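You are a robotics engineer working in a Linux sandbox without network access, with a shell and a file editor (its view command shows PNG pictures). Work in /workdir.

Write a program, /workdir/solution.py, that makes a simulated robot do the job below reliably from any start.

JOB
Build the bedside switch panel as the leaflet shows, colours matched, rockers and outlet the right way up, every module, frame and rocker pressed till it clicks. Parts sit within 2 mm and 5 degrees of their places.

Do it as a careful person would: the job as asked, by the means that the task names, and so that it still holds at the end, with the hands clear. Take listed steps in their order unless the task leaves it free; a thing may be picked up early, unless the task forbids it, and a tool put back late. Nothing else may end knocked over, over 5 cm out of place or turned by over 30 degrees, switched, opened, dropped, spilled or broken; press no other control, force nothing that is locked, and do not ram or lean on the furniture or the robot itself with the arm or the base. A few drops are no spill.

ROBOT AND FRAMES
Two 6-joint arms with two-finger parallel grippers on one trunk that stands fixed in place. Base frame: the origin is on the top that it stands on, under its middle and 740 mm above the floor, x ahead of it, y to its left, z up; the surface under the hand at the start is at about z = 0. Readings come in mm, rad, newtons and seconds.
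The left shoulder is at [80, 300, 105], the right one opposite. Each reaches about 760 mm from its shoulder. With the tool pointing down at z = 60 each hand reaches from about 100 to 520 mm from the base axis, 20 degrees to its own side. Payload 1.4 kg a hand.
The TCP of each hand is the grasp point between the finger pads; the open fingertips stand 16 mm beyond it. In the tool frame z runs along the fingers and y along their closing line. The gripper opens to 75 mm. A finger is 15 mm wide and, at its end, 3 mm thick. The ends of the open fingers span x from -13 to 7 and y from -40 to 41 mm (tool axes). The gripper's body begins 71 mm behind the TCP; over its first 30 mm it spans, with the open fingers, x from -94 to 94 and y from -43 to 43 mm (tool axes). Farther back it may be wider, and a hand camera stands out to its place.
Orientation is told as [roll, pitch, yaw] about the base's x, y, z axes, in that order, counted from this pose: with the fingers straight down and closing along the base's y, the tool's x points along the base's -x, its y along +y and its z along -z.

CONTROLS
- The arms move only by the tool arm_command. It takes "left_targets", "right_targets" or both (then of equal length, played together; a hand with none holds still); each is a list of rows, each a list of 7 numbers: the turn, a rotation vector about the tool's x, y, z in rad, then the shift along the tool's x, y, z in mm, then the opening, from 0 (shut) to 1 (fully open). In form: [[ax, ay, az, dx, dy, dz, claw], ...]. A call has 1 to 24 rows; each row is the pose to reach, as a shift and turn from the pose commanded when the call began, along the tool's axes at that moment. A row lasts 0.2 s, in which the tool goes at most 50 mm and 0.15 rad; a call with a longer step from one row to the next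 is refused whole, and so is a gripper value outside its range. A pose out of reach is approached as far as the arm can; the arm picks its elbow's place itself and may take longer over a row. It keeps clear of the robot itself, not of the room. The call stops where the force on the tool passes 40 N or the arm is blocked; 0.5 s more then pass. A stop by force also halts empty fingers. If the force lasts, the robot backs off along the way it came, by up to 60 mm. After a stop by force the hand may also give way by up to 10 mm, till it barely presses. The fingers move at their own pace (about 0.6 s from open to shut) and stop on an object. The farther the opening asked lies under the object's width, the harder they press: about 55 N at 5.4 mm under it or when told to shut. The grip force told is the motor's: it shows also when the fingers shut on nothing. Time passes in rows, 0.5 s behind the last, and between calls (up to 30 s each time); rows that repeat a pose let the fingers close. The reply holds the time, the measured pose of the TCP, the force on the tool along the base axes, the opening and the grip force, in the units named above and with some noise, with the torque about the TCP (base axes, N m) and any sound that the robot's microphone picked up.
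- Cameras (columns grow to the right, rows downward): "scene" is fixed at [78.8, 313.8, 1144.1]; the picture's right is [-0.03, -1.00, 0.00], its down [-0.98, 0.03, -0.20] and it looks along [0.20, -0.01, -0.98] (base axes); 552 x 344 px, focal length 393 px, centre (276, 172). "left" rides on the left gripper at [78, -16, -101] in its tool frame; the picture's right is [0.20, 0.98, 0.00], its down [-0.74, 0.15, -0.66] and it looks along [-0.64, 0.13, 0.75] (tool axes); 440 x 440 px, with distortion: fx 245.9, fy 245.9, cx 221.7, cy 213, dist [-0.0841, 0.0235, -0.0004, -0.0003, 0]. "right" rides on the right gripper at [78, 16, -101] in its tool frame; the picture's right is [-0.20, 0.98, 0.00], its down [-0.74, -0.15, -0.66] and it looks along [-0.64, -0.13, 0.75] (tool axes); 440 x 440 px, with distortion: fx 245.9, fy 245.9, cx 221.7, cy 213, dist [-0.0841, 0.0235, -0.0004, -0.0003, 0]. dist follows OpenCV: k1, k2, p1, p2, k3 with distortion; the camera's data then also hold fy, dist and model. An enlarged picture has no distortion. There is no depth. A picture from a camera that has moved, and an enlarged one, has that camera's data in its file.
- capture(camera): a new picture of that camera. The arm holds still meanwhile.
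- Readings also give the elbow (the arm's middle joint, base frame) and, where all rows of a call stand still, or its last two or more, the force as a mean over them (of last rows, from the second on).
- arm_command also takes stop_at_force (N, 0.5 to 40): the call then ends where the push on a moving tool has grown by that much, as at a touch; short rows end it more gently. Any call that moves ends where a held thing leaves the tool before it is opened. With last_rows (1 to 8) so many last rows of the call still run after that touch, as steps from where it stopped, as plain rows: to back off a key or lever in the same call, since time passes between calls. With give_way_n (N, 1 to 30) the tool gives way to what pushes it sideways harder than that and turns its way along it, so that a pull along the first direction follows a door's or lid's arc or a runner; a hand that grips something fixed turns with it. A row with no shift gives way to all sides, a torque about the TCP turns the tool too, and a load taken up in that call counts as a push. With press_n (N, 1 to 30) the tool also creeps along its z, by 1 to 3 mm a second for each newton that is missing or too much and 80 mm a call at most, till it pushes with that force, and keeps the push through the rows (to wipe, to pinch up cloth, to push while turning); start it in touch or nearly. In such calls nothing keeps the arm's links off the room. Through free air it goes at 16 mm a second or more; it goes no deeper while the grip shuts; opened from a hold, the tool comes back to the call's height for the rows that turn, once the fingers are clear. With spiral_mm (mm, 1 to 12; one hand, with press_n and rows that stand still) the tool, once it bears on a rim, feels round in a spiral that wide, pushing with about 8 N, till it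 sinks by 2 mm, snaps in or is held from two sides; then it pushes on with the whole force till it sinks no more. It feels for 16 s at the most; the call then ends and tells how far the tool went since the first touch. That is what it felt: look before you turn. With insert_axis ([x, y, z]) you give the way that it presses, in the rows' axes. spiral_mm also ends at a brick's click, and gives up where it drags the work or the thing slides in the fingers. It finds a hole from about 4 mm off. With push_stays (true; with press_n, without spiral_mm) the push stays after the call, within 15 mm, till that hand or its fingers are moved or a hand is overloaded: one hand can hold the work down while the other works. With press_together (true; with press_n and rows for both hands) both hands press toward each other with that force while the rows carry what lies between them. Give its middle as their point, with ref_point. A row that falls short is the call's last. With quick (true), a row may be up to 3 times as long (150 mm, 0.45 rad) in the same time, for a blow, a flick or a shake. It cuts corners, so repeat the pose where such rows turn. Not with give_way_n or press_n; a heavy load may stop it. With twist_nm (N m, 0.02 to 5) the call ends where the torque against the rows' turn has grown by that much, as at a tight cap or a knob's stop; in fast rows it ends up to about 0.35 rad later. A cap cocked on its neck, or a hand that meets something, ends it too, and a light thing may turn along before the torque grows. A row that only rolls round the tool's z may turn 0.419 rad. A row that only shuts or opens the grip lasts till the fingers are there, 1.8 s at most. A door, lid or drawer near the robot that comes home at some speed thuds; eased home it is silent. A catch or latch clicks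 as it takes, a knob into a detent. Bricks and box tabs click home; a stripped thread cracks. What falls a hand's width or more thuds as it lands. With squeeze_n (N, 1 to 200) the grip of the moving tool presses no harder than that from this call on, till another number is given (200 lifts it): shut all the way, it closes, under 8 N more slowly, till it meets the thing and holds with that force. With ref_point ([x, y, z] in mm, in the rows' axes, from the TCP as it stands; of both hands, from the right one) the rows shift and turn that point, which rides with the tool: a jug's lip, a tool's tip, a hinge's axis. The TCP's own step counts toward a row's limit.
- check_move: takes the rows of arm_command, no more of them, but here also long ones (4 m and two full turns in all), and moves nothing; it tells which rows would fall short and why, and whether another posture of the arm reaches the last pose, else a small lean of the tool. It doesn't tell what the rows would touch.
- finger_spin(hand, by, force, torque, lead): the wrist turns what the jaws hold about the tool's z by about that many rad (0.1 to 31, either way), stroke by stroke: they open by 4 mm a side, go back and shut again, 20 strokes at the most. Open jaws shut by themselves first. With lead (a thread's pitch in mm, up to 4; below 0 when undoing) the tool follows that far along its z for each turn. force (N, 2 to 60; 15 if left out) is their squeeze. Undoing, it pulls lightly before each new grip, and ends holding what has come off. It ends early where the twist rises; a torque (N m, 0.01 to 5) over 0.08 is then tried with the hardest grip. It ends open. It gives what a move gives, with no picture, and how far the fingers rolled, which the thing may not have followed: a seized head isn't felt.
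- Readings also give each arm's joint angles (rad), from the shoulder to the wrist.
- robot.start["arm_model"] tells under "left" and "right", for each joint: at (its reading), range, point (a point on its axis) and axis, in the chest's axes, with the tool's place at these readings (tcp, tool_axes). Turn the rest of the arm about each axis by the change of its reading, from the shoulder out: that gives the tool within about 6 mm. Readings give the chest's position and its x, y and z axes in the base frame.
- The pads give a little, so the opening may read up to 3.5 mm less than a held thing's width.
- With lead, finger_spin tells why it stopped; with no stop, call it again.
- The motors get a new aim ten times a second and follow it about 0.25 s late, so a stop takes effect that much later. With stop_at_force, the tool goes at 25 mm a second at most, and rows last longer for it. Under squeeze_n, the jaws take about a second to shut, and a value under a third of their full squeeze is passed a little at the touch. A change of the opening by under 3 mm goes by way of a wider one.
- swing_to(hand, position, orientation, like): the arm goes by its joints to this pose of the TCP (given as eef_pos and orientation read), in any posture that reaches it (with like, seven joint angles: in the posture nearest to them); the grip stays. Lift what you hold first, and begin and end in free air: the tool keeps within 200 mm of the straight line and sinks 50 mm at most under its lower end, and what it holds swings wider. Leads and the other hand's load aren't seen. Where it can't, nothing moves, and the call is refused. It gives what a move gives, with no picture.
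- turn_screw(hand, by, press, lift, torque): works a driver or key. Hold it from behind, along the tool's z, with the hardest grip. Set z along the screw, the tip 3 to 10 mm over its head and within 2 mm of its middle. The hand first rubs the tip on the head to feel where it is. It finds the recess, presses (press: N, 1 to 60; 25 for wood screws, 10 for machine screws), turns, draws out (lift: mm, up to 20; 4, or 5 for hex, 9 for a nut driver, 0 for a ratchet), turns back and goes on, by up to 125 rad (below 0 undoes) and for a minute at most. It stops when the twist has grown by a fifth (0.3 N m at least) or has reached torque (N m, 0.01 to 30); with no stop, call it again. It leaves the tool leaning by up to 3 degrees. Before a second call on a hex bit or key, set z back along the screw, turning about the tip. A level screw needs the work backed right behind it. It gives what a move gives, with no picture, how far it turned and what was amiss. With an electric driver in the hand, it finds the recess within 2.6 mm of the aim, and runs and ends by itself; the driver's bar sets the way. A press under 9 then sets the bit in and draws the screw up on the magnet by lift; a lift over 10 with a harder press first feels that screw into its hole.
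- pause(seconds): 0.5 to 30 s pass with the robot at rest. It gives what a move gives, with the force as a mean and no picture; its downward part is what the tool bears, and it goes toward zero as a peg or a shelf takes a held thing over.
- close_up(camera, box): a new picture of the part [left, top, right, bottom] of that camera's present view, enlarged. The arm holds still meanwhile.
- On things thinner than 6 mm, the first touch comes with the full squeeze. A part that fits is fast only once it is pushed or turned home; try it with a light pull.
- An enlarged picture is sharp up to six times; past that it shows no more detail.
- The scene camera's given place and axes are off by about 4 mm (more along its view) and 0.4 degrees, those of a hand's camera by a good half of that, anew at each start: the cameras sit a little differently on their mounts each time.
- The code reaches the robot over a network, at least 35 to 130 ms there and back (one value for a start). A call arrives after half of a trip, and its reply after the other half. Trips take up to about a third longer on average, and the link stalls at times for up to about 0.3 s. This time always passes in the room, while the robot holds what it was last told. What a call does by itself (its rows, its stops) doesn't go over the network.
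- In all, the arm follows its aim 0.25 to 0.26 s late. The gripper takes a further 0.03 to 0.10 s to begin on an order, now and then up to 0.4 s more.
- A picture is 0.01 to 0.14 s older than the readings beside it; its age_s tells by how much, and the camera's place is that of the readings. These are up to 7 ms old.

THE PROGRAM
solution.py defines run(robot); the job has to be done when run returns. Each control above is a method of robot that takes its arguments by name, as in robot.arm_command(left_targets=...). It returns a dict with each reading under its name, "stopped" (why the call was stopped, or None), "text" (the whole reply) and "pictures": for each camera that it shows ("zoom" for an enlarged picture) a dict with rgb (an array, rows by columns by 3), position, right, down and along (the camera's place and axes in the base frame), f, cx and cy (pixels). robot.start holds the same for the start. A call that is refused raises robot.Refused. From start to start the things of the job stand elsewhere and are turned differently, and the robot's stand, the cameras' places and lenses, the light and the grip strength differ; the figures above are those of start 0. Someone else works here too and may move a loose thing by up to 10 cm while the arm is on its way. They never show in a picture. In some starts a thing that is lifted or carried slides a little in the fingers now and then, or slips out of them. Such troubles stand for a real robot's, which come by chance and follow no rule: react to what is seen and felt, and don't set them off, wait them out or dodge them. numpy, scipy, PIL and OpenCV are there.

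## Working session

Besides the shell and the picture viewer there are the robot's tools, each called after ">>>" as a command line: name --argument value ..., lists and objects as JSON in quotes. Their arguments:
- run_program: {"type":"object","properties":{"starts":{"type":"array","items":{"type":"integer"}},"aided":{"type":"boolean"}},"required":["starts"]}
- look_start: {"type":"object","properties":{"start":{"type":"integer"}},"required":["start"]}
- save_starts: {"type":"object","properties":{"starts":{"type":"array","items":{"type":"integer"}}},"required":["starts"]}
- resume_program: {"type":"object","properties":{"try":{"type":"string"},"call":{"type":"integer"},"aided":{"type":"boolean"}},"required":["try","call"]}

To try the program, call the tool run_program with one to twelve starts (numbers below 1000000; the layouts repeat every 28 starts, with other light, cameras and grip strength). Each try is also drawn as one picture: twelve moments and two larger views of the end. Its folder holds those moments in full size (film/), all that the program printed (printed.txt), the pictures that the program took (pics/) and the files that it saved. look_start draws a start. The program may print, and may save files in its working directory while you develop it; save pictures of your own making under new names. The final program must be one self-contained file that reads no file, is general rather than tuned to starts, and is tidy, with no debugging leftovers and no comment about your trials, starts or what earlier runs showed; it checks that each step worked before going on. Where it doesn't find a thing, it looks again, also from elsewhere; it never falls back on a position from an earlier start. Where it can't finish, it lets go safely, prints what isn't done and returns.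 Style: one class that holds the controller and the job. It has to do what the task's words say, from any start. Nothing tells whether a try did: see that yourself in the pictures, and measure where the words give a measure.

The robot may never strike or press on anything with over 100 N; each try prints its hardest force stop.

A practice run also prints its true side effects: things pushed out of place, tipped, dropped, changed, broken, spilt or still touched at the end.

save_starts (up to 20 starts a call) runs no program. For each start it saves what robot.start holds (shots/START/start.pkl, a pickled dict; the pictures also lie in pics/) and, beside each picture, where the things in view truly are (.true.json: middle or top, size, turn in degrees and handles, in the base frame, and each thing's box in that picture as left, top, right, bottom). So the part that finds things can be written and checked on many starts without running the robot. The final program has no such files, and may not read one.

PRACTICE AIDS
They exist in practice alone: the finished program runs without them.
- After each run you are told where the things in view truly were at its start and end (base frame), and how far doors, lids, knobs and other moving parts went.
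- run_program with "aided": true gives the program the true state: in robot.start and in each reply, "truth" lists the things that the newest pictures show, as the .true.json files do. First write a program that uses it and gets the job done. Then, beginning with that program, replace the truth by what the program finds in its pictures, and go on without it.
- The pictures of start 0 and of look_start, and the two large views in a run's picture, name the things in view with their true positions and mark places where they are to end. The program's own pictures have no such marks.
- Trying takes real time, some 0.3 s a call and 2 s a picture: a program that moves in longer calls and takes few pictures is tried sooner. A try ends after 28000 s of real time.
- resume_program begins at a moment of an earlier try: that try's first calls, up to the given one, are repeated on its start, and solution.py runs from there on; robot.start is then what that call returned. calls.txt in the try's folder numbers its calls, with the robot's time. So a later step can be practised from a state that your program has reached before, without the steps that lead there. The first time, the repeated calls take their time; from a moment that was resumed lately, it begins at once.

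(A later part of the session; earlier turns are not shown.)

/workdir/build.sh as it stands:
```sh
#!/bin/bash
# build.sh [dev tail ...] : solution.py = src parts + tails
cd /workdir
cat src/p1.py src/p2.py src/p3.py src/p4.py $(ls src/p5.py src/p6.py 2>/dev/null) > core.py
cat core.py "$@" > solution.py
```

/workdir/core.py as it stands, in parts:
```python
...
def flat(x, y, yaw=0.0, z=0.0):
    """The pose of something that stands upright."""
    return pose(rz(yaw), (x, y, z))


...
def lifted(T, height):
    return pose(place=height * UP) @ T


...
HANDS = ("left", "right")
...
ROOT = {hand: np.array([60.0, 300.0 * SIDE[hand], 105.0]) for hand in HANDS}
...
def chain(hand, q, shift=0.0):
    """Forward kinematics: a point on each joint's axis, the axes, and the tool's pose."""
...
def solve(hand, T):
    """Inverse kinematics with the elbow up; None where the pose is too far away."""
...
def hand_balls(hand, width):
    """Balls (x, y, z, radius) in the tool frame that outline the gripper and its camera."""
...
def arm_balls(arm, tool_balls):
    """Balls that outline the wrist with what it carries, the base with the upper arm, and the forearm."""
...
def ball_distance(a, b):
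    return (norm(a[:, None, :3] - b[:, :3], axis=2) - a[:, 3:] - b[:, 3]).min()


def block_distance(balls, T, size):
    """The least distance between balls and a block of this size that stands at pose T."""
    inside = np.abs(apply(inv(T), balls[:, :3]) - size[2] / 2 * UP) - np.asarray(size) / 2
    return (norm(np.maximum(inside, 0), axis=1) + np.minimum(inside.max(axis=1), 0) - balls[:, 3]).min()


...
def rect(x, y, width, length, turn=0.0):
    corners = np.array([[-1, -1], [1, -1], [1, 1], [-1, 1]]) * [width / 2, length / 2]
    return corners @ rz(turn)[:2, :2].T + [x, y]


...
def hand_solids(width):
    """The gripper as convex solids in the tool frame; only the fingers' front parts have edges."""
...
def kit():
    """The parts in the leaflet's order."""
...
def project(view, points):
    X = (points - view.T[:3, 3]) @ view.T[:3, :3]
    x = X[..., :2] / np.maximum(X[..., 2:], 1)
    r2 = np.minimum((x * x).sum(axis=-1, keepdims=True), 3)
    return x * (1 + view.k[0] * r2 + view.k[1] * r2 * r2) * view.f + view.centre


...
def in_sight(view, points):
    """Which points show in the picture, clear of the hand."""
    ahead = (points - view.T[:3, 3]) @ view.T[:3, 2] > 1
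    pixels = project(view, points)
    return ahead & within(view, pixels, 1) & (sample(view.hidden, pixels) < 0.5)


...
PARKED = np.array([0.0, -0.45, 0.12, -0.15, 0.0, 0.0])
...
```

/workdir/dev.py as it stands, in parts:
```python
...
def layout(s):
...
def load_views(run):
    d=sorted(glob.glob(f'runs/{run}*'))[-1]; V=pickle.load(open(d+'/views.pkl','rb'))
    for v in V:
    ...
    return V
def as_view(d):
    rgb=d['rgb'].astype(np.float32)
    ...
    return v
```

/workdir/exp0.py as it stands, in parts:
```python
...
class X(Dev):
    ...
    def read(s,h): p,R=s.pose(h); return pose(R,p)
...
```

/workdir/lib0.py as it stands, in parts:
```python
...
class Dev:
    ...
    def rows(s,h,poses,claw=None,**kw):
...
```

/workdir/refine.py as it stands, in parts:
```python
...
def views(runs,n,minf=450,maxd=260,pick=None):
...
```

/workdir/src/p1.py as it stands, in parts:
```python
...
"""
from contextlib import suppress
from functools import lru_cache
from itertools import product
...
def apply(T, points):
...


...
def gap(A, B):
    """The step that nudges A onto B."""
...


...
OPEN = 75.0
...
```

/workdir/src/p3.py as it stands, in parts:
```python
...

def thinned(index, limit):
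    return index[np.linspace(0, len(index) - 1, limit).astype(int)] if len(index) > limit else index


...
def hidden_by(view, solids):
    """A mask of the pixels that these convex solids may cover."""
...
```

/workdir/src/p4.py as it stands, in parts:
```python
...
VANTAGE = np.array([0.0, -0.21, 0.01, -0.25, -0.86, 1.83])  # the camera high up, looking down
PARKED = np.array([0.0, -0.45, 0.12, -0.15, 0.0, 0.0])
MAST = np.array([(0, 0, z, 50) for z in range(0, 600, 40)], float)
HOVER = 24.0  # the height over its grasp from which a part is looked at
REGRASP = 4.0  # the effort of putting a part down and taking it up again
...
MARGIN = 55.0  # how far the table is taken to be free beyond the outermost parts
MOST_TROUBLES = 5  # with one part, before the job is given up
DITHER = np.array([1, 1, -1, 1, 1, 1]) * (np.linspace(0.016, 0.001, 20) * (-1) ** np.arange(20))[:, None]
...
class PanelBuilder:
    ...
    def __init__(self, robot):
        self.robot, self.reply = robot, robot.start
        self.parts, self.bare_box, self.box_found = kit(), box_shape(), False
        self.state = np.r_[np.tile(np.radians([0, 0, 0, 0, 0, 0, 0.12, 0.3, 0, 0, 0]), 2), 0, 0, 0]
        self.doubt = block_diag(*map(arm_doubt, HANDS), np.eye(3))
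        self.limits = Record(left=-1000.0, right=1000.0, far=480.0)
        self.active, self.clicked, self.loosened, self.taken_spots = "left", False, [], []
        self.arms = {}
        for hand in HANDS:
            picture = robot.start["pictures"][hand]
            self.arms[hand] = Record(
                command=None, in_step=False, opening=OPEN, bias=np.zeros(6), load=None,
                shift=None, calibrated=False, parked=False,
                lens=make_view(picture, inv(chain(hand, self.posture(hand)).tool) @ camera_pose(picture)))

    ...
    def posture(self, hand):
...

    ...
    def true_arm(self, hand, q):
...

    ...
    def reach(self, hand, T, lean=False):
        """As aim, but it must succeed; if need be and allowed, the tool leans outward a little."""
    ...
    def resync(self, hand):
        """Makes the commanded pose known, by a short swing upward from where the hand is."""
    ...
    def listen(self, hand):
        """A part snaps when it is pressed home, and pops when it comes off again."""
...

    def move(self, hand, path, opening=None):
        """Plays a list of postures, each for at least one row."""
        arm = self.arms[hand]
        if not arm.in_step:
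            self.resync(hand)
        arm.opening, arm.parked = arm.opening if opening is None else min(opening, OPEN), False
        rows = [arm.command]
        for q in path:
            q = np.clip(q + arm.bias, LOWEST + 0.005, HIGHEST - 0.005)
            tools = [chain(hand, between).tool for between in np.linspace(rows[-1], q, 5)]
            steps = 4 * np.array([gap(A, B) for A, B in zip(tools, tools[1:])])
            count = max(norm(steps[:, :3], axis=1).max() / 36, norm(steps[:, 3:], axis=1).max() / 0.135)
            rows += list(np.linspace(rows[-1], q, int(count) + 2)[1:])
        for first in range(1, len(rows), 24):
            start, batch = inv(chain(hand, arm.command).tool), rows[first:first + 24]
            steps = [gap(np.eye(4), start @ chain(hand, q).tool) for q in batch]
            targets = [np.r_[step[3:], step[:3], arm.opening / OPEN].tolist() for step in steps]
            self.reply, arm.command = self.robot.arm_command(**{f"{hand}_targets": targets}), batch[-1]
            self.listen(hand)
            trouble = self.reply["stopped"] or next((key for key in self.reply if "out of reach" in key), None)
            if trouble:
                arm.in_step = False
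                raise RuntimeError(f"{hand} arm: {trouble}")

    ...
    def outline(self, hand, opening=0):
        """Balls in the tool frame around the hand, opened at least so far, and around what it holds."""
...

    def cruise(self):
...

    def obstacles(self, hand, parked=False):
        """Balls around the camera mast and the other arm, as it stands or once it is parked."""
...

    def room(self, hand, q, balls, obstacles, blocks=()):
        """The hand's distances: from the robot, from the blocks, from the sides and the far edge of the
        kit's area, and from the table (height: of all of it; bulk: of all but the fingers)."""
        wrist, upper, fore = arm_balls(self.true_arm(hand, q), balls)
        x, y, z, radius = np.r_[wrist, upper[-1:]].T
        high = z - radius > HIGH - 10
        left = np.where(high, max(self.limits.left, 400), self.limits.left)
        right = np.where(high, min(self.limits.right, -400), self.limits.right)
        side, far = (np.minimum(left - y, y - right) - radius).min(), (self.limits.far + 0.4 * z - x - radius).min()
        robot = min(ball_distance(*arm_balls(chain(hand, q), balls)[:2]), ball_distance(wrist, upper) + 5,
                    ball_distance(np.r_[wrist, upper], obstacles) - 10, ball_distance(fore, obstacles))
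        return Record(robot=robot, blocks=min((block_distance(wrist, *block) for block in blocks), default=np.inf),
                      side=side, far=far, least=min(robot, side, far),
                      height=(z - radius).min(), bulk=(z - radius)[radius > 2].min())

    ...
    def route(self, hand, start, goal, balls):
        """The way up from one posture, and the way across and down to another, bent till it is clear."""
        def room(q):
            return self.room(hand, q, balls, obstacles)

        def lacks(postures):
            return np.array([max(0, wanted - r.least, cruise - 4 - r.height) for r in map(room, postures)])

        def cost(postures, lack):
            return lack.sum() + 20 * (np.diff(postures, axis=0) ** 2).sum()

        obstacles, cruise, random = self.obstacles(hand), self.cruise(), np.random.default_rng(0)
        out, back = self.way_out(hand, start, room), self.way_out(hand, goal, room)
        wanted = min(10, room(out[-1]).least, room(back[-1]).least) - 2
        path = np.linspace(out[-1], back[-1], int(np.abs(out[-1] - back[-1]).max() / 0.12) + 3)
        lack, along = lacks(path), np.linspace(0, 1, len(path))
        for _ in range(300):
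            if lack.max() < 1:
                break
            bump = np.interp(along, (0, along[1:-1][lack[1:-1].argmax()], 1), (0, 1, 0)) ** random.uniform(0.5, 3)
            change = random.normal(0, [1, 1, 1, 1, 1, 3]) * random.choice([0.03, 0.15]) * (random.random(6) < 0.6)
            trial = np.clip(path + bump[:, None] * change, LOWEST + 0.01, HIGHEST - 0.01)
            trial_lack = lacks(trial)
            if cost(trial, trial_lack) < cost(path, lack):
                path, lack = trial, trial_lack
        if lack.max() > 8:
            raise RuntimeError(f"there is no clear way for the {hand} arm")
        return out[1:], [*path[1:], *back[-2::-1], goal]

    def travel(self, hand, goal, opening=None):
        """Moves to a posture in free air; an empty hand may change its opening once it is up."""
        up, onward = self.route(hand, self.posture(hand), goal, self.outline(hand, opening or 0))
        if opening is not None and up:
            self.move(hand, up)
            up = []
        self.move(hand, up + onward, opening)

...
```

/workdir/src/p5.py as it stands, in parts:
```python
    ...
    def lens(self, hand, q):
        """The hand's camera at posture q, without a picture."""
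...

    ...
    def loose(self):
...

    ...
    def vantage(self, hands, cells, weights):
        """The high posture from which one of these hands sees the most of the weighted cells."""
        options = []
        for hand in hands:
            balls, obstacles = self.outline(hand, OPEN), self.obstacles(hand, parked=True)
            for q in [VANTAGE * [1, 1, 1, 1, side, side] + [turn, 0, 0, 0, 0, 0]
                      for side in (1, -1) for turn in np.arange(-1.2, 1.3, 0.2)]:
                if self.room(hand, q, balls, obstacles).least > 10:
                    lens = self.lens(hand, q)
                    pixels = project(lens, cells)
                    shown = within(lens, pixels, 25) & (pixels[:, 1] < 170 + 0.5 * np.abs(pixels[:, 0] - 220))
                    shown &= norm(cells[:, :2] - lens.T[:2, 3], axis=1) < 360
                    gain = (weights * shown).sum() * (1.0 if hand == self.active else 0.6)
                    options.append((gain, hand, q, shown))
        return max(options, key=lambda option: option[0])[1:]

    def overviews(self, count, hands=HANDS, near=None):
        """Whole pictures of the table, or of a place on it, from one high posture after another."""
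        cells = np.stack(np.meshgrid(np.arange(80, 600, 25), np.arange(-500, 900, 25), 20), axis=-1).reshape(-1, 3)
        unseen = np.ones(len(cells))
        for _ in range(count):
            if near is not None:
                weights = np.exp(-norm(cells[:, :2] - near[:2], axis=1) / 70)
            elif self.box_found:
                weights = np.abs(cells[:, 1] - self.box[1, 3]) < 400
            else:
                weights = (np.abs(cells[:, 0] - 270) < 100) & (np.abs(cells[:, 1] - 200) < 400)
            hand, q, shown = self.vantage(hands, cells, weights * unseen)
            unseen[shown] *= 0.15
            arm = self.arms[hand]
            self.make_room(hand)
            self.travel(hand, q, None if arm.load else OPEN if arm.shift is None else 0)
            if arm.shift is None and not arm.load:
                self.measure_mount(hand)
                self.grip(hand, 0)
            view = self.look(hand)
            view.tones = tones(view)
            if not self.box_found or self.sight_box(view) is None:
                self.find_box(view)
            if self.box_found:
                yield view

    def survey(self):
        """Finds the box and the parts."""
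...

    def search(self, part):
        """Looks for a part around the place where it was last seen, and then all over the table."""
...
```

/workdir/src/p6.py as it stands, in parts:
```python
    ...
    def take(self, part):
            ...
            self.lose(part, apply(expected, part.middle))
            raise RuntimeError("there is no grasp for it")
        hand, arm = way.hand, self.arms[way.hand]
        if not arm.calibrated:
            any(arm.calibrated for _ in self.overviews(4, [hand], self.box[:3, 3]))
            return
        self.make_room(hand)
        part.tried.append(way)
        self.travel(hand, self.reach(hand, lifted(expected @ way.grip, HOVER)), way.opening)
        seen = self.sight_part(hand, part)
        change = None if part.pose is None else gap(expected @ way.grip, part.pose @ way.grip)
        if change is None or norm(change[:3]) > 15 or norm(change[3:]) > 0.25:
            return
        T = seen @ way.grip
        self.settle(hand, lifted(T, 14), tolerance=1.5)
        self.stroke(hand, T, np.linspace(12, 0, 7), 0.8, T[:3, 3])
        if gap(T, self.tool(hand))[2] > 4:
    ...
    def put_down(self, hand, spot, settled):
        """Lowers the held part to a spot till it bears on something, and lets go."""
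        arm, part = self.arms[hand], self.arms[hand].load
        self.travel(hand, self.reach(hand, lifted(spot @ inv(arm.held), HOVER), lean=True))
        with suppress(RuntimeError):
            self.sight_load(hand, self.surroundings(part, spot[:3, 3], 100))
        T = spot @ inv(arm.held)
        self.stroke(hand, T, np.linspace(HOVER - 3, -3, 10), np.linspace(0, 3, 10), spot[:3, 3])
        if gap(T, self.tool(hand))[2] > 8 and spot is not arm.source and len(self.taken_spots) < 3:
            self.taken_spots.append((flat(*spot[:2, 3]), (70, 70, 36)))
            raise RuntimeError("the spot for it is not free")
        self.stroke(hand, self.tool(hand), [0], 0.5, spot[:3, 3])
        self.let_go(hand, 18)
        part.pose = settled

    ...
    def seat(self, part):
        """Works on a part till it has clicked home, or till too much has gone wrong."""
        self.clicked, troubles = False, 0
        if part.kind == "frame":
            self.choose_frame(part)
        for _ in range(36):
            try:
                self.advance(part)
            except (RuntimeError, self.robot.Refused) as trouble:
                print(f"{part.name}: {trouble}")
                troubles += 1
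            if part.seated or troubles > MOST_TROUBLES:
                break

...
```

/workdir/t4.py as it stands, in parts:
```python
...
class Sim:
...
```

```bash
cd /workdir && export OMP_NUM_THREADS=1; python3 - <<'E'
from dev import *
V=load_views('023_start41')
for d in V:
    v=as_view(d); p=np.array([[66,477,36.]]); px=project(v,p)[0]
    if d['f']<260: print(d['no'],d['hand'],d['q'].round(1),d['T'][:3,3].round(),px.round(),in_sight(v,p)[0])
E
```

```text
1 left [ 0.  -0.2  0.  -0.2 -0.9  1.8] [305. 174. 459.] [345. 526.] False
6 left [-1.  -0.2  0.  -0.3  0.9 -1.8] [295. 179. 452.] [-272.  306.] False
9 left [ 0.6 -0.2  0.  -0.2 -0.9  1.8] [346. 321. 446.] [278. 468.] False
12 left [-0.6 -0.2  0.  -0.3 -0.9  1.8] [202.  55. 447.] [426. 521.] False
13 left [-0.6 -0.2  0.  -0.2  0.9 -1.8] [334. 276. 449.] [-135.  260.] False
16 right [ 0.6 -0.2  0.  -0.2  0.9 -1.8] [195. -58. 465.] [221.  22.] True
18 right [ 1.2 -0.2  0.  -0.2 -0.9  1.8] [ 265. -140.  457.] [ 65. 428.] False
19 right [ 0.2 -0.2  0.  -0.3  0.9 -1.8] [ 285. -125.  459.] [ 86. -10.] False
20 right [ 0.8 -0.2  0.  -0.3  0.9 -1.8] [147. -30. 461.] [285.  42.] True
21 left [-0.2 -0.2  0.  -0.2  0.9 -1.8] [320. 379. 448.] [-61. 234.] False
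23 left [ 0.4 -0.2  0.6 -0.5 -0.   0.2] [179. 304. 162.] [603. 114.] False
45 left [-0.  -0.2  0.  -0.2 -0.9  1.8] [315. 167. 446.] [345. 510.] False
46 left [-1.  -0.2  0.  -0.2  0.9 -1.8] [306. 182. 448.] [-220.  317.] False
47 left [ 0.6 -0.2  0.  -0.3 -0.9  1.8] [348. 323. 447.] [282. 468.] False
49 left [-0.6 -0.2  0.  -0.2 -0.9  1.8] [201.  57. 447.] [422. 511.] False
50 right [ 0.6 -0.2  0.  -0.2  0.9 -1.8] [198. -54. 459.] [224.  11.] True
51 right [-0.  -0.2  0.  -0.3  0.9 -1.8] [ 314. -172.  458.] [11. -6.] False
52 right [ 1.2 -0.2  0.  -0.2 -0.9  1.8] [ 262. -139.  456.] [ 67. 426.] False
53 left [-1.  -0.2  0.  -0.2  0.9 -1.8] [304. 181. 448.] [-218.  315.] False
54 left [-0.4 -0.2  0.  -0.3 -0.9  1.8] [246.  84. 446.] [398. 516.] False
55 left [-0.6 -0.2  0.  -0.2  0.9 -1.8] [333. 278. 448.] [-140.  261.] False
56 left [-0.  -0.2  0.  -0.2 -0.9  1.8] [316. 166. 446.] [346. 510.] False
57 left [-1.  -0.2  0.  -0.2  0.9 -1.8] [305. 181. 449.] [-216.  319.] False
58 left [ 0.6 -0.2  0.  -0.2 -0.9  1.8] [349. 324. 446.] [280. 466.] False
60 left [-0.6 -0.2  0.  -0.3 -0.9  1.8] [204.  56. 448.] [425. 516.] False
61 right [ 0.6 -0.2  0.  -0.2  0.9 -1.8] [198. -52. 460.] [224.  12.] True
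62 right [ 0.  -0.2  0.  -0.2  0.9 -1.8] [ 315. -171.  461.] [12. -5.] False
63 right [ 1.2 -0.2  0.  -0.2 -0.9  1.8] [ 263. -138.  456.] [ 66. 426.] False
64 left [-1.  -0.2  0.  -0.2  0.9 -1.8] [305. 181. 449.] [-217.  317.] False
65 left [-0.4 -0.2  0.  -0.3 -0.9  1.8] [247.  84. 445.] [401. 519.] False
66 left [-0.6 -0.2  0.  -0.2  0.9 -1.8] [333. 278. 448.] [-140.  262.] False
67 left [-0.  -0.2  0.  -0.2 -0.9  1.8] [316. 167. 446.] [346. 509.] False
68 left [-1.  -0.2  0.  -0.2  0.9 -1.8] [305. 181. 448.] [-219.  316.] False
69 left [ 0.6 -0.2  0.  -0.3 -0.9  1.8] [349. 323. 446.] [281. 469.] False
71 left [-0.6 -0.2  0.  -0.3 -0.9  1.8] [201.  56. 448.] [424. 513.] False
72 right [ 0.6 -0.2 -0.  -0.2  0.9 -1.8] [200. -53. 461.] [224.  12.] True
74 right [ 0.  -0.2  0.  -0.3  0.9 -1.8] [ 314. -172.  460.] [14. -3.] False
75 right [ 1.2 -0.2  0.  -0.3 -0.9  1.8] [ 262. -139.  456.] [ 67. 426.] False
76 left [-1.  -0.2  0.  -0.2  0.9 -1.8] [305. 182. 449.] [-219.  316.] False
77 left [-0.4 -0.2  0.  -0.2 -0.9  1.8] [245.  86. 446.] [399. 515.] False
78 left [-0.6 -0.2  0.  -0.2  0.9 -1.8] [333. 278. 448.] [-139.  262.] False
```

```bash
cd /workdir && cat t4.py; export OMP_NUM_THREADS=1; python3 - <<'E'
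from dev import *
A=[]
for s in range(28):
    L=layout(s); y0=L['box'][1,3]
    A+=[(T[0,3],T[1,3],T[1,3]-y0,s) for k,T in L.items() if k!='box']
    if len(L)<16: print(s,[k for k in [p.name for p in kit()] if k not in L]) if 0 else print(s,len(L),end='; ')
A=np.array(A); print(); print(A[np.argsort(A[:,0])[:14]]); print(A.min(0),A.max(0))
E
```

```text
"""planner study on true layouts"""
from dev import *
def true_clear(b,h,q,balls,y0):
    w,l,f=arm_balls(b.true_arm(h,q),balls); x,y,z,r=np.r_[w,l[-1:]].T
    wall=(y0+460-y-r).min()
    dy=np.maximum(np.maximum(y0-205-y,y-y0-235),0); dx=(535+.44*z-x)*.915
    leaf=(np.where(z>295+r,999,np.where(dy>0,np.hypot(dy,np.maximum(dx,0)),dx))-r).min()
    bot=block_distance(np.c_[x,y,z,r],flat(345,y0-495),(200,50,130))
    return np.array([wall,leaf,bot])
class Sim:
    def __init__(S,s):
        L=layout(s); b=S.b=PanelBuilder(Record(start=pickle.load(open(f'shots/{s}/start.pkl','rb'))))
        b.state[BOX]=*L['box'][:2,3],yaw_of(L['box']); b.box_found=True; S.y0=min((0,50,100,300,400),key=lambda y:abs(y-L['box'][1,3]))
        S.rng=np.random.default_rng(s+int(os.environ.get('SEED',0))); b.state[:22]+=.8*S.rng.multivariate_normal(np.zeros(22),b.doubt[:22,:22])
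        for p in b.parts: p.pose=L.get(p.name)
        b.set_limits(); S.worst=np.full(3,999.); S.Q={h:PARKED for h in HANDS}; b.posture=lambda h:S.Q[h]; S.w=75; b.width=lambda h:S.w
    def go(S,h,T,balls):
        b=S.b; S.Q[HANDS[h=='left']]=PARKED; b.active=h; q=b.reach(h,T,True); u,o=b.route(h,S.Q[h],q,balls); path=[S.Q[h]]+u+o; S.Q[h]=q
        for u,v in zip(path,path[1:]):
            for m in np.linspace(u,v,5): S.worst=np.minimum(S.worst,true_clear(b,h,m,balls,S.y0))
    def do(S,p):
        b=S.b; txt=p.name[:2]+p.kind[0]+':'
        try:
          for k in range(6):
            w=b.best_way(b.ways(p),p.pose,b.blocks(p))
            if w is None: txt+='NOGRASP'; break
            p.tried.append(w); h=w.hand; a=b.arms[h]; G=p.pose@w.grip; B=hand_balls(h,w.opening); S.go(h,lifted(G,HOVER),B); S.worst=np.minimum(S.worst,true_clear(b,h,b.aim(h,G),B,S.y0))
            a.load,a.held,S.w=p,inv(w.grasp.T),w.grasp.width; p.pose=None; sk=norm(gap(w.grip,w.grasp.T)[3:])
            txt+=h[0].upper()+('%d'%round(lean_of(G)*10) if lean_of(G)>.05 else '')+('s%d'%round(sk*10) if sk>.01 else '')+('(%.0f)'%w.effort if w.effort>11 else '')
            ways=b.ways(p); e,goal=b.seating(h,p,w.grasp.T,S.w,b.obstacles(h,True)); balls=b.outline(h)
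            if e<min(way.detour-way.toll for way in ways)+1 and not(sk>.01 and S.w>22):
                S.go(h,lifted(b.box@goal@inv(a.held),p.entry+16),balls); a.load=None; p.seated=True; break
            T,p_=b.free_spot(h,ways); S.go(h,lifted(T@inv(a.held),HOVER),balls); p.pose=p_; a.load=None; txt+='>'
        except RuntimeError as e: txt+=' ERR '+str(e); b.arms['left'].load=b.arms['right'].load=None
        return txt
if __name__=='__main__':
  for s in [int(a) for a in sys.argv[1:]] or range(28):
    t=time.time(); S=Sim(s); out=[S.do(p) for p in S.b.parts if p.pose is not None]
    print(s,S.y0,' '.join(o for o in out if '>' in o or '(' in o or len(o)>8),'| clear',S.worst.round(),'%.0fs'%(time.time()-t),flush=True)
3 14; 4 15; 6 15; 8 15; 10 15; 13 15; 14 15; 15 9; 19 15; 20 15; 
[[  66.  477.  358.   13.]
 [  80.  625.  326.   24.]
 [  82.  455.  153.   11.]
 [  85. -177. -270.   20.]
 [  85.  441.  121.   25.]
 [  87.  539.  235.    4.]
 [  87.  -79.  -92.    8.]
 [  98.  -25. -128.   26.]
 [ 100.  474.  364.   12.]
 [ 103. -162. -265.   26.]
 [ 105.  504.  192.   21.]
 [ 113. -158. -263.    6.]
 [ 114.  668.  247.    3.]
 [ 114.  111. -190.    1.]]
[  66. -352. -395.    0.] [580. 762. 386.  27.]
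```

```bash
cd /workdir && export OMP_NUM_THREADS=1 && cat > harvest.py <<'E'
"""adds parts that the start pictures hide to extra.json, from the truth in aided runs"""
from dev import *
ex=json.load(open('extra.json')) if os.path.exists('extra.json') else {}
for d in sorted(glob.glob('runs/*/views.pkl')):
    s=int(d.split('start')[1].split('/')[0])%28; L=layout(s); add=ex.setdefault(str(s),[])
    if len(L)==16: continue
    for v in pickle.load(open(d,'rb')):
        for n,t in v.get('truth',{}).items():
            if n not in L and t['foot_top_z'][0]<1 and not any(a['name']==t['name'] for a in add): add.append(t); print(s,n,t['centre'])
json.dump(ex,open('extra.json','w'))
print([(s,len(layout(s))) for s in range(28) if len(layout(s))<16])
E
python3 harvest.py
python3 - <<'E'
import re
p=open('src/p3.py').read()
p=p.replace('''MAST = np.array([(0, 0, z, 50) for z in range(0, 600, 40)], float)
''','''MAST = np.array([(0, 0, z, 36) for z in range(0, 600, 25)], float)
FEET = [(flat(0, 0), (104, 104, 58))] + [(flat(*ROOT[hand][:2]), (72, 226, 64)) for hand in HANDS]
''')
open('src/p3.py','w').write(p)
p=open('src/p4.py').read() if 0 else None
E
grep -n "def room" -A16 src/p3.py src/p4.py | head -5; cat > o4.py <<'E'
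from o2 import *
import collections
def robot(hand,q,w,other,P):
    wrist,upper,fore=arm_balls(chain(hand,q),hand_balls(hand,w)); oh=HANDS[hand=='left']
    oa=np.concatenate(arm_balls(chain(oh,other),hand_balls(oh,75))); MAST=np.array([(0,0,z,P['mast']) for z in range(0,600,25)],float)
    d=dict(own=ball_distance(wrist,upper),mast=ball_distance(np.r_[wrist,upper],MAST)-10,fmast=ball_distance(fore,MAST),other=ball_distance(np.r_[wrist,upper],oa)-10,
      foot=block_distance(wrist,flat(0,0),P['foot']),plate=min(block_distance(wrist,flat(60,y),P['plate']) for y in (300,-300)))
    return d
S=collections.defaultdict(list)
for d,q,h,w in rows:
    g=robot(d['hand'],q,d['w'],d['other'],dict(mast=36,foot=(104,104,58),plate=(72,226,64))); k=min(g,key=g.get); S[k,h,d['w']>50].append(g[k])
for k in sorted(S): print(k,len(S[k]),np.percentile(S[k],[0,5,25,50,75,90,95,100]).round())
E
./build.sh; python3 o4.py
```

```text
4 outlet [201.0, 590.0, 18.0]
8 blue rocker [203.0, -385.0, 5.0]
13 blue rocker [250.0, -127.0, 5.0]
20 yellow module [165.0, 435.0, 18.0]
10 red module [221.0, 379.0, 18.0]
[(3, 14), (6, 15), (14, 15), (15, 9), (19, 15)]
src/p4.py:156:    def room(self, hand, q, balls, obstacles, blocks=()):
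src/p4.py-157-        """The hand's distances: from the robot, from the blocks, from the sides and the far edge of the
src/p4.py-158-        kit's area, and from the table (height: of all of it; bulk: of all but the fingers)."""
src/p4.py-159-        wrist, upper, fore = arm_balls(self.true_arm(hand, q), balls)
src/p4.py-160-        x, y, z, radius = np.r_[wrist, upper[-1:]].T
('fmast', 0, False) 28 [-22. -20. -15.  -4.   4.  43.  52.  62.]
('fmast', 0, True) 20 [-20. -20. -11.  -6.   1.  31.  57.  74.]
('fmast', 1, False) 7 [-15. -13.  -8.  -5.   5.   8.   9.   9.]
('fmast', 1, True) 2 [-6. -6. -5. -5. -4. -3. -3. -3.]
('foot', 0, True) 1 [33. 33. 33. 33. 33. 33. 33. 33.]
('foot', 1, False) 11 [-11. -10.  -5.  -3.  10.  16.  19.  22.]
('foot', 1, True) 15 [-14. -13.  -9.  -2.   0.   2.   2.   3.]
('mast', 0, False) 126 [-35. -31. -22. -15.  -9.  -5.   2.  60.]
('mast', 0, True) 118 [-35. -30. -22. -16. -10.  -6.  -5.  35.]
('mast', 1, False) 66 [-51. -42. -18.  -5.   1.   7.  13.  22.]
('mast', 1, True) 45 [-53. -44. -19. -12.  -6.  -4.  -0.  20.]
('other', 0, False) 21 [-34. -29. -24. -21. -19. -18. -18.  41.]
('other', 0, True) 18 [-32. -27. -24. -22. -19. -15.  -6.  -5.]
('other', 1, False) 58 [-34. -29. -20. -13.  -6.   7.  10.  17.]
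('other', 1, True) 70 [-36. -32. -23. -19. -12.  -4.  -2.   2.]
('own', 0, False) 41 [-21. -20. -15. -12. -10.  -8.  18.  89.]
('own', 0, True) 41 [-22. -17. -15. -12. -10.  -9.  -9.  -8.]
('own', 1, False) 160 [-26. -22. -14.  -6.   0.   6.   9.  33.]
('own', 1, True) 143 [-25. -20. -14. -10.  -7.  -3.  -1.   4.]
('plate', 0, False) 5 [-24. -24. -24.  -9.  27.  32.  34.  36.]
('plate', 0, True) 2 [16. 17. 20. 24. 27. 30. 30. 31.]
('plate', 1, False) 40 [-15. -13.  -3.   5.   8.  15.  22.  26.]
('plate', 1, True) 45 [-15. -12.  -7.  -5.  -1.   2.   5.   6.]
```

```bash
cd /workdir && export OMP_NUM_THREADS=1 && cat > a.py <<'E'
from dev import *
src=open('o4.py').read(); exec(src[src.index('def robot'):src.index('S=coll')])
P=dict(mast=36,foot=(104,104,58),plate=(72,226,64))
for q,w in (([-1.94,-0.41,1.09,-0.76,0.66,-1.68],44),([-1.39,0.71,-0.41,-0.33,-0.02,1.79],64),([-1.32,0.7,-0.34,-0.42,-0.22,1.72],64)):
    q=np.array(q)
    for dz in (0,-10,-24):
        qq=solve('left',lifted(chain('left',q).tool,dz))
        for ww in (w,75): print(dz,ww,{k:round(v) for k,v in robot('left',qq,ww,PARKED,P).items()})
E
python3 a.py
```

```text
0 44 {'own': 36, 'mast': 19, 'fmast': 97, 'other': 298, 'foot': 38, 'plate': -3}
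0 75 {'own': 32, 'mast': 19, 'fmast': 97, 'other': 284, 'foot': 25, 'plate': -15}
-10 44 {'own': 40, 'mast': 20, 'fmast': 97, 'other': 298, 'foot': 33, 'plate': -3}
-10 75 {'own': 37, 'mast': 20, 'fmast': 97, 'other': 284, 'foot': 21, 'plate': -15}
-24 44 {'own': 38, 'mast': 19, 'fmast': 97, 'other': 298, 'foot': 29, 'plate': -3}
-24 75 {'own': 38, 'mast': 19, 'fmast': 97, 'other': 284, 'foot': 14, 'plate': -15}
0 64 {'own': 176, 'mast': 58, 'fmast': 44, 'other': 20, 'foot': 72, 'plate': 6}
0 75 {'own': 176, 'mast': 58, 'fmast': 44, 'other': 16, 'foot': 67, 'plate': 8}
-10 64 {'own': 176, 'mast': 57, 'fmast': 44, 'other': 20, 'foot': 67, 'plate': 6}
-10 75 {'own': 176, 'mast': 57, 'fmast': 44, 'other': 16, 'foot': 62, 'plate': 8}
-24 64 {'own': 176, 'mast': 56, 'fmast': 45, 'other': 21, 'foot': 61, 'plate': 6}
-24 75 {'own': 176, 'mast': 56, 'fmast': 45, 'other': 19, 'foot': 56, 'plate': 8}
0 64 {'own': 176, 'mast': 70, 'fmast': 63, 'other': 24, 'foot': 75, 'plate': 4}
0 75 {'own': 176, 'mast': 70, 'fmast': 63, 'other': 20, 'foot': 71, 'plate': 6}
-10 64 {'own': 176, 'mast': 69, 'fmast': 63, 'other': 24, 'foot': 71, 'plate': 4}
-10 75 {'own': 176, 'mast': 69, 'fmast': 63, 'other': 21, 'foot': 66, 'plate': 6}
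-24 64 {'own': 176, 'mast': 68, 'fmast': 64, 'other': 22, 'foot': 66, 'plate': 4}
-24 75 {'own': 176, 'mast': 68, 'fmast': 64, 'other': 22, 'foot': 60, 'plate': 6}
```

```bash
cd /workdir && export OMP_NUM_THREADS=1 && grep -n "MAST\|FEET\|MOST_TROUBLES" src/*.py | cut -c1-120; python3 - <<'E'
def sub(f,a,b):
    s=open(f).read(); assert s.count(a)==1,(f,a,s.count(a)); open(f,'w').write(s.replace(a,b))
sub('src/p1.py','from contextlib import suppress\n','import re\nfrom contextlib import suppress\n')
sub('src/p4.py','''MAST = np.array([(0, 0, z, 50) for z in range(0, 600, 40)], float)
''','''MAST = np.array([(0, 0, z, 38) for z in range(0, 600, 25)], float)
FEET = [(flat(0, 0), (104, 104, 58))] + [(flat(*ROOT[hand][:2]), (80, 236, 66)) for hand in HANDS]
''')
sub('src/p4.py','MOST_TROUBLES = 5','MOST_TROUBLES = 9')
sub('src/p6.py','for _ in range(36):','for _ in range(60):')
sub('src/p4.py','shift=None, calibrated=False, parked=False,','shift=None, calibrated=False, parked=False, balks=[],')
sub('src/p4.py','''        self.active, self.clicked, self.loosened, self.taken_spots = "left", False, [], []
        self.arms = {}
''','''        self.active, self.clicked, self.loosened, self.taken_spots = "left", False, [], []
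        self.arms, self.random = {}, np.random.default_rng(0)
''')
sub('src/p4.py','''    def move(self, hand, path, opening=None):
''','''    def targets(self, hand, path):
        """The rows that command these postures."""
        arm = self.arms[hand]
        start = inv(chain(hand, arm.command).tool)
        steps = [gap(np.eye(4), start @ chain(hand, q).tool) for q in path]
        return {f"{hand}_targets": [np.r_[step[3:], step[:3], arm.opening / OPEN].tolist() for step in steps]}

    def balked(self, hand, path, reply):
        """Whether a reply tells that the robot would meet itself on a path; more room is then kept there."""
        row = re.search(r"row (\\d+): the arm would meet", reply["text"])
        if row:
            q = path[int(row[1]) - 1]
            distance = self.room(hand, q, self.outline(hand), self.obstacles(hand)).robot
            self.arms[hand].balks.append((q, max(distance, 0) + 6))
        return bool(row)

    def move(self, hand, path, opening=None):
''')
sub('src/p4.py','''            start, batch = inv(chain(hand, arm.command).tool), rows[first:first + 24]
            steps = [gap(np.eye(4), start @ chain(hand, q).tool) for q in batch]
            targets = [np.r_[step[3:], step[:3], arm.opening / OPEN].tolist() for step in steps]
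            self.reply, arm.command = self.robot.arm_command(**{f"{hand}_targets": targets}), batch[-1]
            self.listen(hand)
            trouble = self.reply["stopped"] or next((key for key in self.reply if "out of reach" in key), None)
            if trouble:
''','''            batch = rows[first:first + 24]
            self.reply, arm.command = self.robot.arm_command(**self.targets(hand, batch)), batch[-1]
            self.listen(hand)
            trouble = self.reply["stopped"] or next((key for key in self.reply if "out of reach" in key), None)
            if trouble:
                self.balked(hand, batch, self.reply)
''')
sub('src/p4.py','''        robot = min(ball_distance(*arm_balls(chain(hand, q), balls)[:2]), ball_distance(wrist, upper) + 5,
                    ball_distance(np.r_[wrist, upper], obstacles) - 10, ball_distance(fore, obstacles))
''','''        as_read = arm_balls(chain(hand, q), balls)
        robot = min(ball_distance(*as_read[:2]), *(block_distance(as_read[0], *foot) for foot in FEET),
                    ball_distance(wrist, upper) + 5, ball_distance(np.r_[wrist, upper], obstacles) - 10,
                    ball_distance(fore, obstacles))
        robot -= sum(extra * np.exp(-4 * norm(q - balk) ** 2) for balk, extra in self.arms[hand].balks)
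''')
sub('src/p4.py','''    def travel(self, hand, goal, opening=None):
        """Moves to a posture in free air; an empty hand may change its opening once it is up."""
        up, onward = self.route(hand, self.posture(hand), goal, self.outline(hand, opening or 0))
''','''    def travel(self, hand, goal, opening=None, depth=0.0):
        """Moves to a posture in free air, once the robot agrees to the way and to going down by a depth there.

        An empty hand may change its opening once it is up.
        """
        if not self.arms[hand].in_step:
            self.resync(hand)
        balls, low = self.outline(hand, opening or 0), solve(hand, lifted(chain(hand, goal).tool, -depth))
        for _ in range(4):
            up, onward = self.route(hand, self.posture(hand), goal, balls)
            path = thinned(np.array(up + onward + ([] if low is None else [low])), 24)
            if not self.balked(hand, path, self.robot.check_move(**self.targets(hand, path))):
                break
            if min(self.room(hand, q, balls, self.obstacles(hand)).robot for q in path[-2:]) < -2:
                raise RuntimeError("the arm would meet the robot there")
''')
sub('src/p4.py','obstacles, cruise, random = self.obstacles(hand), self.cruise(), np.random.default_rng(0)','obstacles, cruise, random = self.obstacles(hand), self.cruise(), self.random')
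sub('src/p3.py','''def thinned(index, limit):
    return index[np.linspace(0, len(index) - 1, limit).astype(int)] if len(index) > limit else index
''','''def thinned(items, limit):
    return items[np.linspace(0, len(items) - 1, limit).astype(int)] if len(items) > limit else items
''')
sub('src/p6.py','lifted(expected @ way.grip, HOVER)), way.opening)','lifted(expected @ way.grip, HOVER)), way.opening, HOVER)')
sub('src/p6.py','self.travel(hand, self.reach(hand, lifted(spot @ inv(arm.held), HOVER), lean=True))','self.travel(hand, self.reach(hand, lifted(spot @ inv(arm.held), HOVER), lean=True), depth=HOVER)')
sub('src/p5.py','''            for q in [VANTAGE * [1, 1, 1, 1, side, side] + [turn, 0, 0, 0, 0, 0]
                      for side in (1, -1) for turn in np.arange(-1.2, 1.3, 0.2)]:
''','''            for side, turn, pitch in product((1, -1), np.arange(-1.2, 1.3, 0.2), (0, 0.35)):
                q = VANTAGE * [1, 1, 1, 1, side, side] + [turn + self.random.uniform(-0.1, 0.1), 0, 0, pitch, 0, 0]
''')
sub('src/p5.py','np.arange(80, 600, 25)','np.arange(50, 610, 25)')
E
grep -n "FEET" src/p3.py; ./build.sh; cat > t6.py <<'E'
"""geometric coverage of the survey"""
from t4 import *
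for s in [int(a) for a in sys.argv[1:]] or range(28):
    S=Sim(s); b=S.b; L=layout(s); b.box_found=False; b.limits=Record(left=-1000.0, right=1000.0, far=480.0); b.random=np.random.default_rng(int(os.environ.get('SEED',0)))
    for p in b.parts: p.pose=None
    def look(h):
        v=b.lens(h,S.Q[h]); v.hidden=hidden_by(b.arms[h].lens,hand_solids(0)); v.hand=h; return v
    def travel(h,q,*a): S.Q[h]=q; txt.append('%s%+.1f%s%s'%(h[0],q[0],'ab'[int(q[4]>0)],'p'*int(q[3]>0)))
    def find(v): b.box_found=in_sight(v,apply(b.box,[(x,0,52) for x in np.linspace(-170,170,10)])).mean()>.6
    def scan(v):
        for p in b.parts:
            if p.name in L:
                c=apply(L[p.name],np.c_[rect(0,0,*np.add(p.size[:2],10)),np.full(4,p.face)]); ray=np.linspace(c.mean(0),v.T[:3,3],30)
                own=np.concatenate([arm_balls(b.true_arm(h,S.Q[h]),hand_balls(h,0))[k] for h in HANDS for k in (1,2)])
                if in_sight(v,c).all() and norm(c.mean(0)[:2]-v.T[:2,3])<420 and ball_distance(np.c_[ray,np.zeros(30)],own)>0: p.pose=L[p.name]
        txt.append(str(len(L)-1-len(b.loose())))
        if len(b.loose())==len(L)-1: raise StopAsyncIteration
    import core; core.tones=lambda v:None
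    txt=[]; b.look=look; b.travel=travel; b.park=lambda h:S.Q.update({h:PARKED}); b.measure_mount=lambda h:0; b.grip=lambda *a:0; b.find_box=find; b.sight_box=lambda v:1; b.scan=scan
    try: b.survey()
    except StopAsyncIteration: pass
    print(s,' '.join(txt),[(n,L[n][:2,3]) for p in b.parts for n in [p.name] if n in L and p.pose is None])
E
python3 t6.py
```

```text
src/p4.py:5:MAST = np.array([(0, 0, z, 50) for z in range(0, 600, 40)], float)
src/p4.py:12:MOST_TROUBLES = 5  # with one part, before the job is given up
src/p4.py:154:        return np.concatenate([MAST, *arm_balls(arm, hand_balls(other, OPEN))])
src/p6.py:335:            if part.seated or troubles > MOST_TROUBLES:
0 l-0.3ap l-0.8bp r+0.4bp l-1.2bp 7 l+0.0bp 3 l-0.2bp 2 l+0.0a 0 []
1 l-0.1ap l-0.8bp r+0.4bp 11 l-0.1bp 5 l-1.2bp 1 l-0.2bp 0 []
2 l-0.1ap l-0.8bp r+0.4bp 10 l-0.1bp 3 l-1.2bp 1 l+1.2a 1 l-0.3bp 1 l-0.0a 1 l-1.2bp 0 []
3 l-0.3ap l-0.8bp 7 l+0.1bp 3 l-1.3b 1 r+0.6bp 0 []
4 l-1.0bp 6 l-0.1bp 2 r+0.4bp 1 r-0.1b 0 []
5 l-0.1ap l-0.8bp r+0.4bp r+0.9b 15 l+0.0bp 8 l-1.2bp 4 l-0.0bp 4 l+1.3a 3 l-0.1a 0 []
6 l+0.1a 11 l-1.0bp 6 l-0.4ap 2 l+0.7ap 0 []
7 l-0.1ap l-0.8bp r+0.4bp l-1.2bp 8 l+0.0bp 2 l-0.2bp 2 r+0.8bp 1 r-0.0b 0 []
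8 l+0.1a 11 l-0.6a 9 l-1.1b 3 r+1.2ap 0 []
9 l-0.1ap l-0.8bp r+0.4bp r+0.5b 10 l+0.0bp 4 l-1.2bp 2 l-0.3bp 1 l+1.3a 1 l-0.1a 0 []
10 l-0.1ap 8 l-1.0bp 2 l-0.7a 1 r+0.5bp 1 r+1.2ap 1 r+0.6b 0 []
11 l-0.1ap l-0.8bp r+0.4bp l-1.2bp 10 l-0.2bp 4 l+0.0bp 4 l+1.1a 4 r+0.7bp 0 []
12 l-0.1ap 8 l-1.0bp 2 r+0.4bp 2 r+1.3a 1 r+0.7b 1 l-0.7bp 0 []
13 l-0.3ap 12 l-1.2bp 4 r+0.7bp 4 r+1.0a 2 r+0.1bp 1 l-0.8bp 0 []
14 l+0.1a 11 l-1.2bp 6 l-0.7a 4 l+0.5ap 2 r+0.4bp 1 r-0.0bp 0 []
15 l-0.3ap l-1.0bp 5 l-0.2bp 2 r+0.5bp 1 r+0.7b 0 []
16 l-0.8bp l-0.2ap r+0.4bp r+0.9b 14 l-0.2bp 7 l-1.2bp 2 l-0.0bp 2 l-0.0a 1 l+1.1a 1 r+0.2b 0 []
17 l-0.1ap 10 l-1.2b 5 r+1.0ap 2 r+0.6bp 1 l-0.8a 1 l-1.0b 0 []
18 l-0.1ap l-0.8bp r+0.4bp 12 l-0.1bp 5 l-1.2bp 2 l+1.2a 1 l+0.0a 1 r+0.7bp 1 l-0.4bp 1 l-1.1b 1 [('frame 4', array([424., 123.]))]
19 l-0.1ap 10 l-1.2bp 4 r+1.2ap 0 []
20 l-0.8bp l-0.1ap r+0.4bp 14 r+1.3a 9 r+0.7b 8 l-0.7ap 6 l-1.1bp 0 []
21 l+0.1a l-0.8bp r+0.4bp r+0.9b 15 l+0.0bp 10 l-1.2bp 5 l-0.3bp 3 l+0.0ap 2 l+1.2ap 0 []
22 l-0.1ap 9 l-1.2bp 5 l-0.7a 2 r+0.5bp 0 []
23 l-0.1ap l-0.8bp r+0.4bp 11 l-0.1bp 6 l-1.2bp 2 l+1.0a 1 l-0.3bp 0 []
24 l+0.1a l-0.8bp r+0.4bp l-1.2bp 10 l-0.2bp 4 l+1.0a 4 l-0.0ap 1 l-0.1bp 1 r+0.7bp 0 []
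25 l-0.1ap l-0.8bp r+0.4bp 10 l-0.1bp 4 l+1.2a 2 l-1.2bp 2 l-0.3bp 1 l-0.0a 1 r+0.6b 0 []
26 l-0.1ap 8 l-1.2bp 1 l-0.7a 0 []
27 l-0.1ap 9 l-0.9b 4 r+1.2ap 1 r+0.6bp 0 []
```

```bash
cd /workdir && export OMP_NUM_THREADS=1 && python3 - <<'E'
def sub(f,a,b):
    s=open(f).read(); assert s.count(a)==1,(f,a,s.count(a)); open(f,'w').write(s.replace(a,b))
sub('src/p5.py','gain = (weights * shown).sum() * (1.0 if hand == self.active else 0.6)','gain = (weights * shown).sum() * (1.0 if hand == self.active else 0.6) * (1 - pitch)')
E
./build.sh; python3 t6.py; grep -c "look.*f 246" runs/023*/dev.txt | head -0; for d in runs/023*; do echo -n "$d "; sed -n '1,/ take /p' $d/dev.txt | grep -c "f 246"; done
```

```text
0 l+0.1a l-0.8bp r+0.3b 10 l-0.1bp 3 l-1.0b 2 l+1.0a 1 l+0.3a 0 []
1 l+0.1a l-0.8bp l-1.3b r+0.2b 11 l-0.2bp 3 l+1.2a 2 r+0.8b 2 r-0.0b 1 l-1.2bp 0 []
2 l+0.1a l-0.8bp r+0.3b 12 l+1.3a 7 l+0.3b 5 l-0.1b 4 l+0.3a 1 l-1.0b 1 l-0.4bp 0 []
3 l+0.1a l-0.5b 11 l+0.1b 7 l-1.3b 1 l+0.3b 1 l+0.5a 0 []
4 l+0.1a l-1.0bp 6 l-0.1b 4 r+0.4b 2 r+0.7b 2 l-0.2bp 0 []
5 l+0.1a l-0.5b 11 l+1.0a 8 l+0.2b 5 r+0.4b 3 r+0.7b 3 r-0.1b 0 []
6 l+0.1a 11 l-0.8b 7 l-0.3a 4 l-1.3b 2 l+0.6a 2 l-0.4b 0 []
7 l+0.1a l-0.8bp l-1.3b r+0.2b 11 l-0.2b 6 l+0.3b 5 l+1.2a 2 r+0.7b 2 r-0.0b 1 l-0.9b 1 [('red rocker', array([399., -28.]))]
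8 l+0.1a 11 l-0.6a 9 l-1.1b 3 r+0.5b 2 r+1.0a 1 r+0.1b 1 r+0.9b 1 r+0.9a 1 l-0.9a 0 []
9 l+0.1a l-0.8bp r+0.3b 10 l+1.3a 7 l+0.3b 4 l-0.1b 3 r+0.8b 2 r-0.0b 1 l-0.8b 0 []
10 l+0.1a l-0.5b r+0.3b 13 r+1.3a 9 l-1.0b 5 l-0.6a 3 r+0.9b 3 r-0.0b 3 l-0.9bp 0 []
11 l+0.1a l-0.8bp r+0.3b 10 l-0.1bp 3 l+1.2a 2 r+0.6b 2 r-0.1b 0 []
12 l+0.1a l-0.8bp r+0.6b 12 r+1.3a 8 r-0.1b 7 l-0.6a 6 l-0.7b 2 l-1.2bp 1 r+0.8b 1 r+0.9a 1 [('yellow module', array([100., 474.]))]
13 l-0.1a l-0.8bp r+0.0b 13 r+1.0a 10 r+0.7b 10 l-0.6a 8 l-0.9b 4 l-1.3b 4 l-0.9a 4 l-0.6b 2 [('yellow module', array([ 66., 477.])), ('frame 3', array([440.,  53.]))]
14 l+0.1a 11 l-0.9b 5 l-0.7a 3 l+0.4a 2 r+0.4b 1 r-0.0b 1 r+0.5ap 0 []
15 l+0.1a l-1.0bp 5 l-0.1b 3 l+0.8a 1 l+0.3b 0 []
16 l+0.1a l-0.8bp r+0.3b 9 l-0.1bp 2 r+0.7b 2 r-0.0b 1 l+1.2a 0 []
17 l+0.1a 13 l-1.2b 7 l-0.7a 3 r+0.9a 3 r+0.3b 2 r+1.0ap 2 r+0.8b 1 r-0.0b 1 l-0.8b 0 []
18 l+0.1a l-0.5b l-1.3b r+0.2b 11 l+0.0b 5 l+0.3b 5 l-0.9b 2 r+0.7b 2 r-0.0b 0 []
19 l+0.1a 12 l-0.9b 8 l-0.7a 6 r+1.0a 4 r+0.4b 2 r-0.0b 2 r+0.9b 1 r+1.3a 1 l-1.2bp 0 []
20 l+0.1a 12 l-0.9b 7 l-1.3b 5 l-0.4a 3 r+1.2a 3 r+0.6b 2 r-0.1b 2 l-0.6b 1 l-0.9bp 0 []
21 l+0.1a l-0.3b r+0.3b 10 l+1.3a 6 l+0.3b 3 l+0.9a 3 r+0.9b 3 r-0.0b 2 l-0.9bp 0 []
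22 l+0.1a 10 l-1.2b 7 l-0.7a 4 r+1.0a 4 r+0.4b 2 r+0.7b 2 r-0.1b 2 l-0.8b 1 l-0.9a 1 l-1.2bp 1 [('yellow module', array([145., 326.]))]
23 l+0.1a l-0.8bp l-1.3b r+0.2b 11 l-0.2bp 5 l+1.2a 3 r+0.8b 3 r+0.5bp 1 l-1.2bp 0 []
24 l+0.1a l-0.3b r+0.3b 10 l+0.9a 8 l+0.3b 4 l-0.8b 2 l+0.0a 1 l-0.1b 1 r+0.8b 0 []
25 l+0.1a l-0.8bp r+0.3b 11 l+1.3a 5 l+0.3b 4 l-0.1b 3 l+0.7a 2 l-0.0a 1 r+0.6b 1 l-0.9b 1 [('red module', array([ 85., 441.]))]
26 l+0.1a r+0.6b 10 r+1.3a 7 l-0.8b 4 l-0.5a 2 l-1.0b 2 l+0.3a 2 l-0.3b 0 []
27 l+0.1a 13 l-0.9b 7 r+1.1a 4 r+0.4b 3 r+0.8a 2 r-0.0b 2 l-0.6a 1 l-1.2bp 0 []
runs/023_start35 8
runs/023_start36 7
runs/023_start37 6
runs/023_start38 6
runs/023_start39 8
runs/023_start40 9
runs/023_start41 10
runs/023_start48 4
runs/023_start50 4
runs/023_start54 7
```

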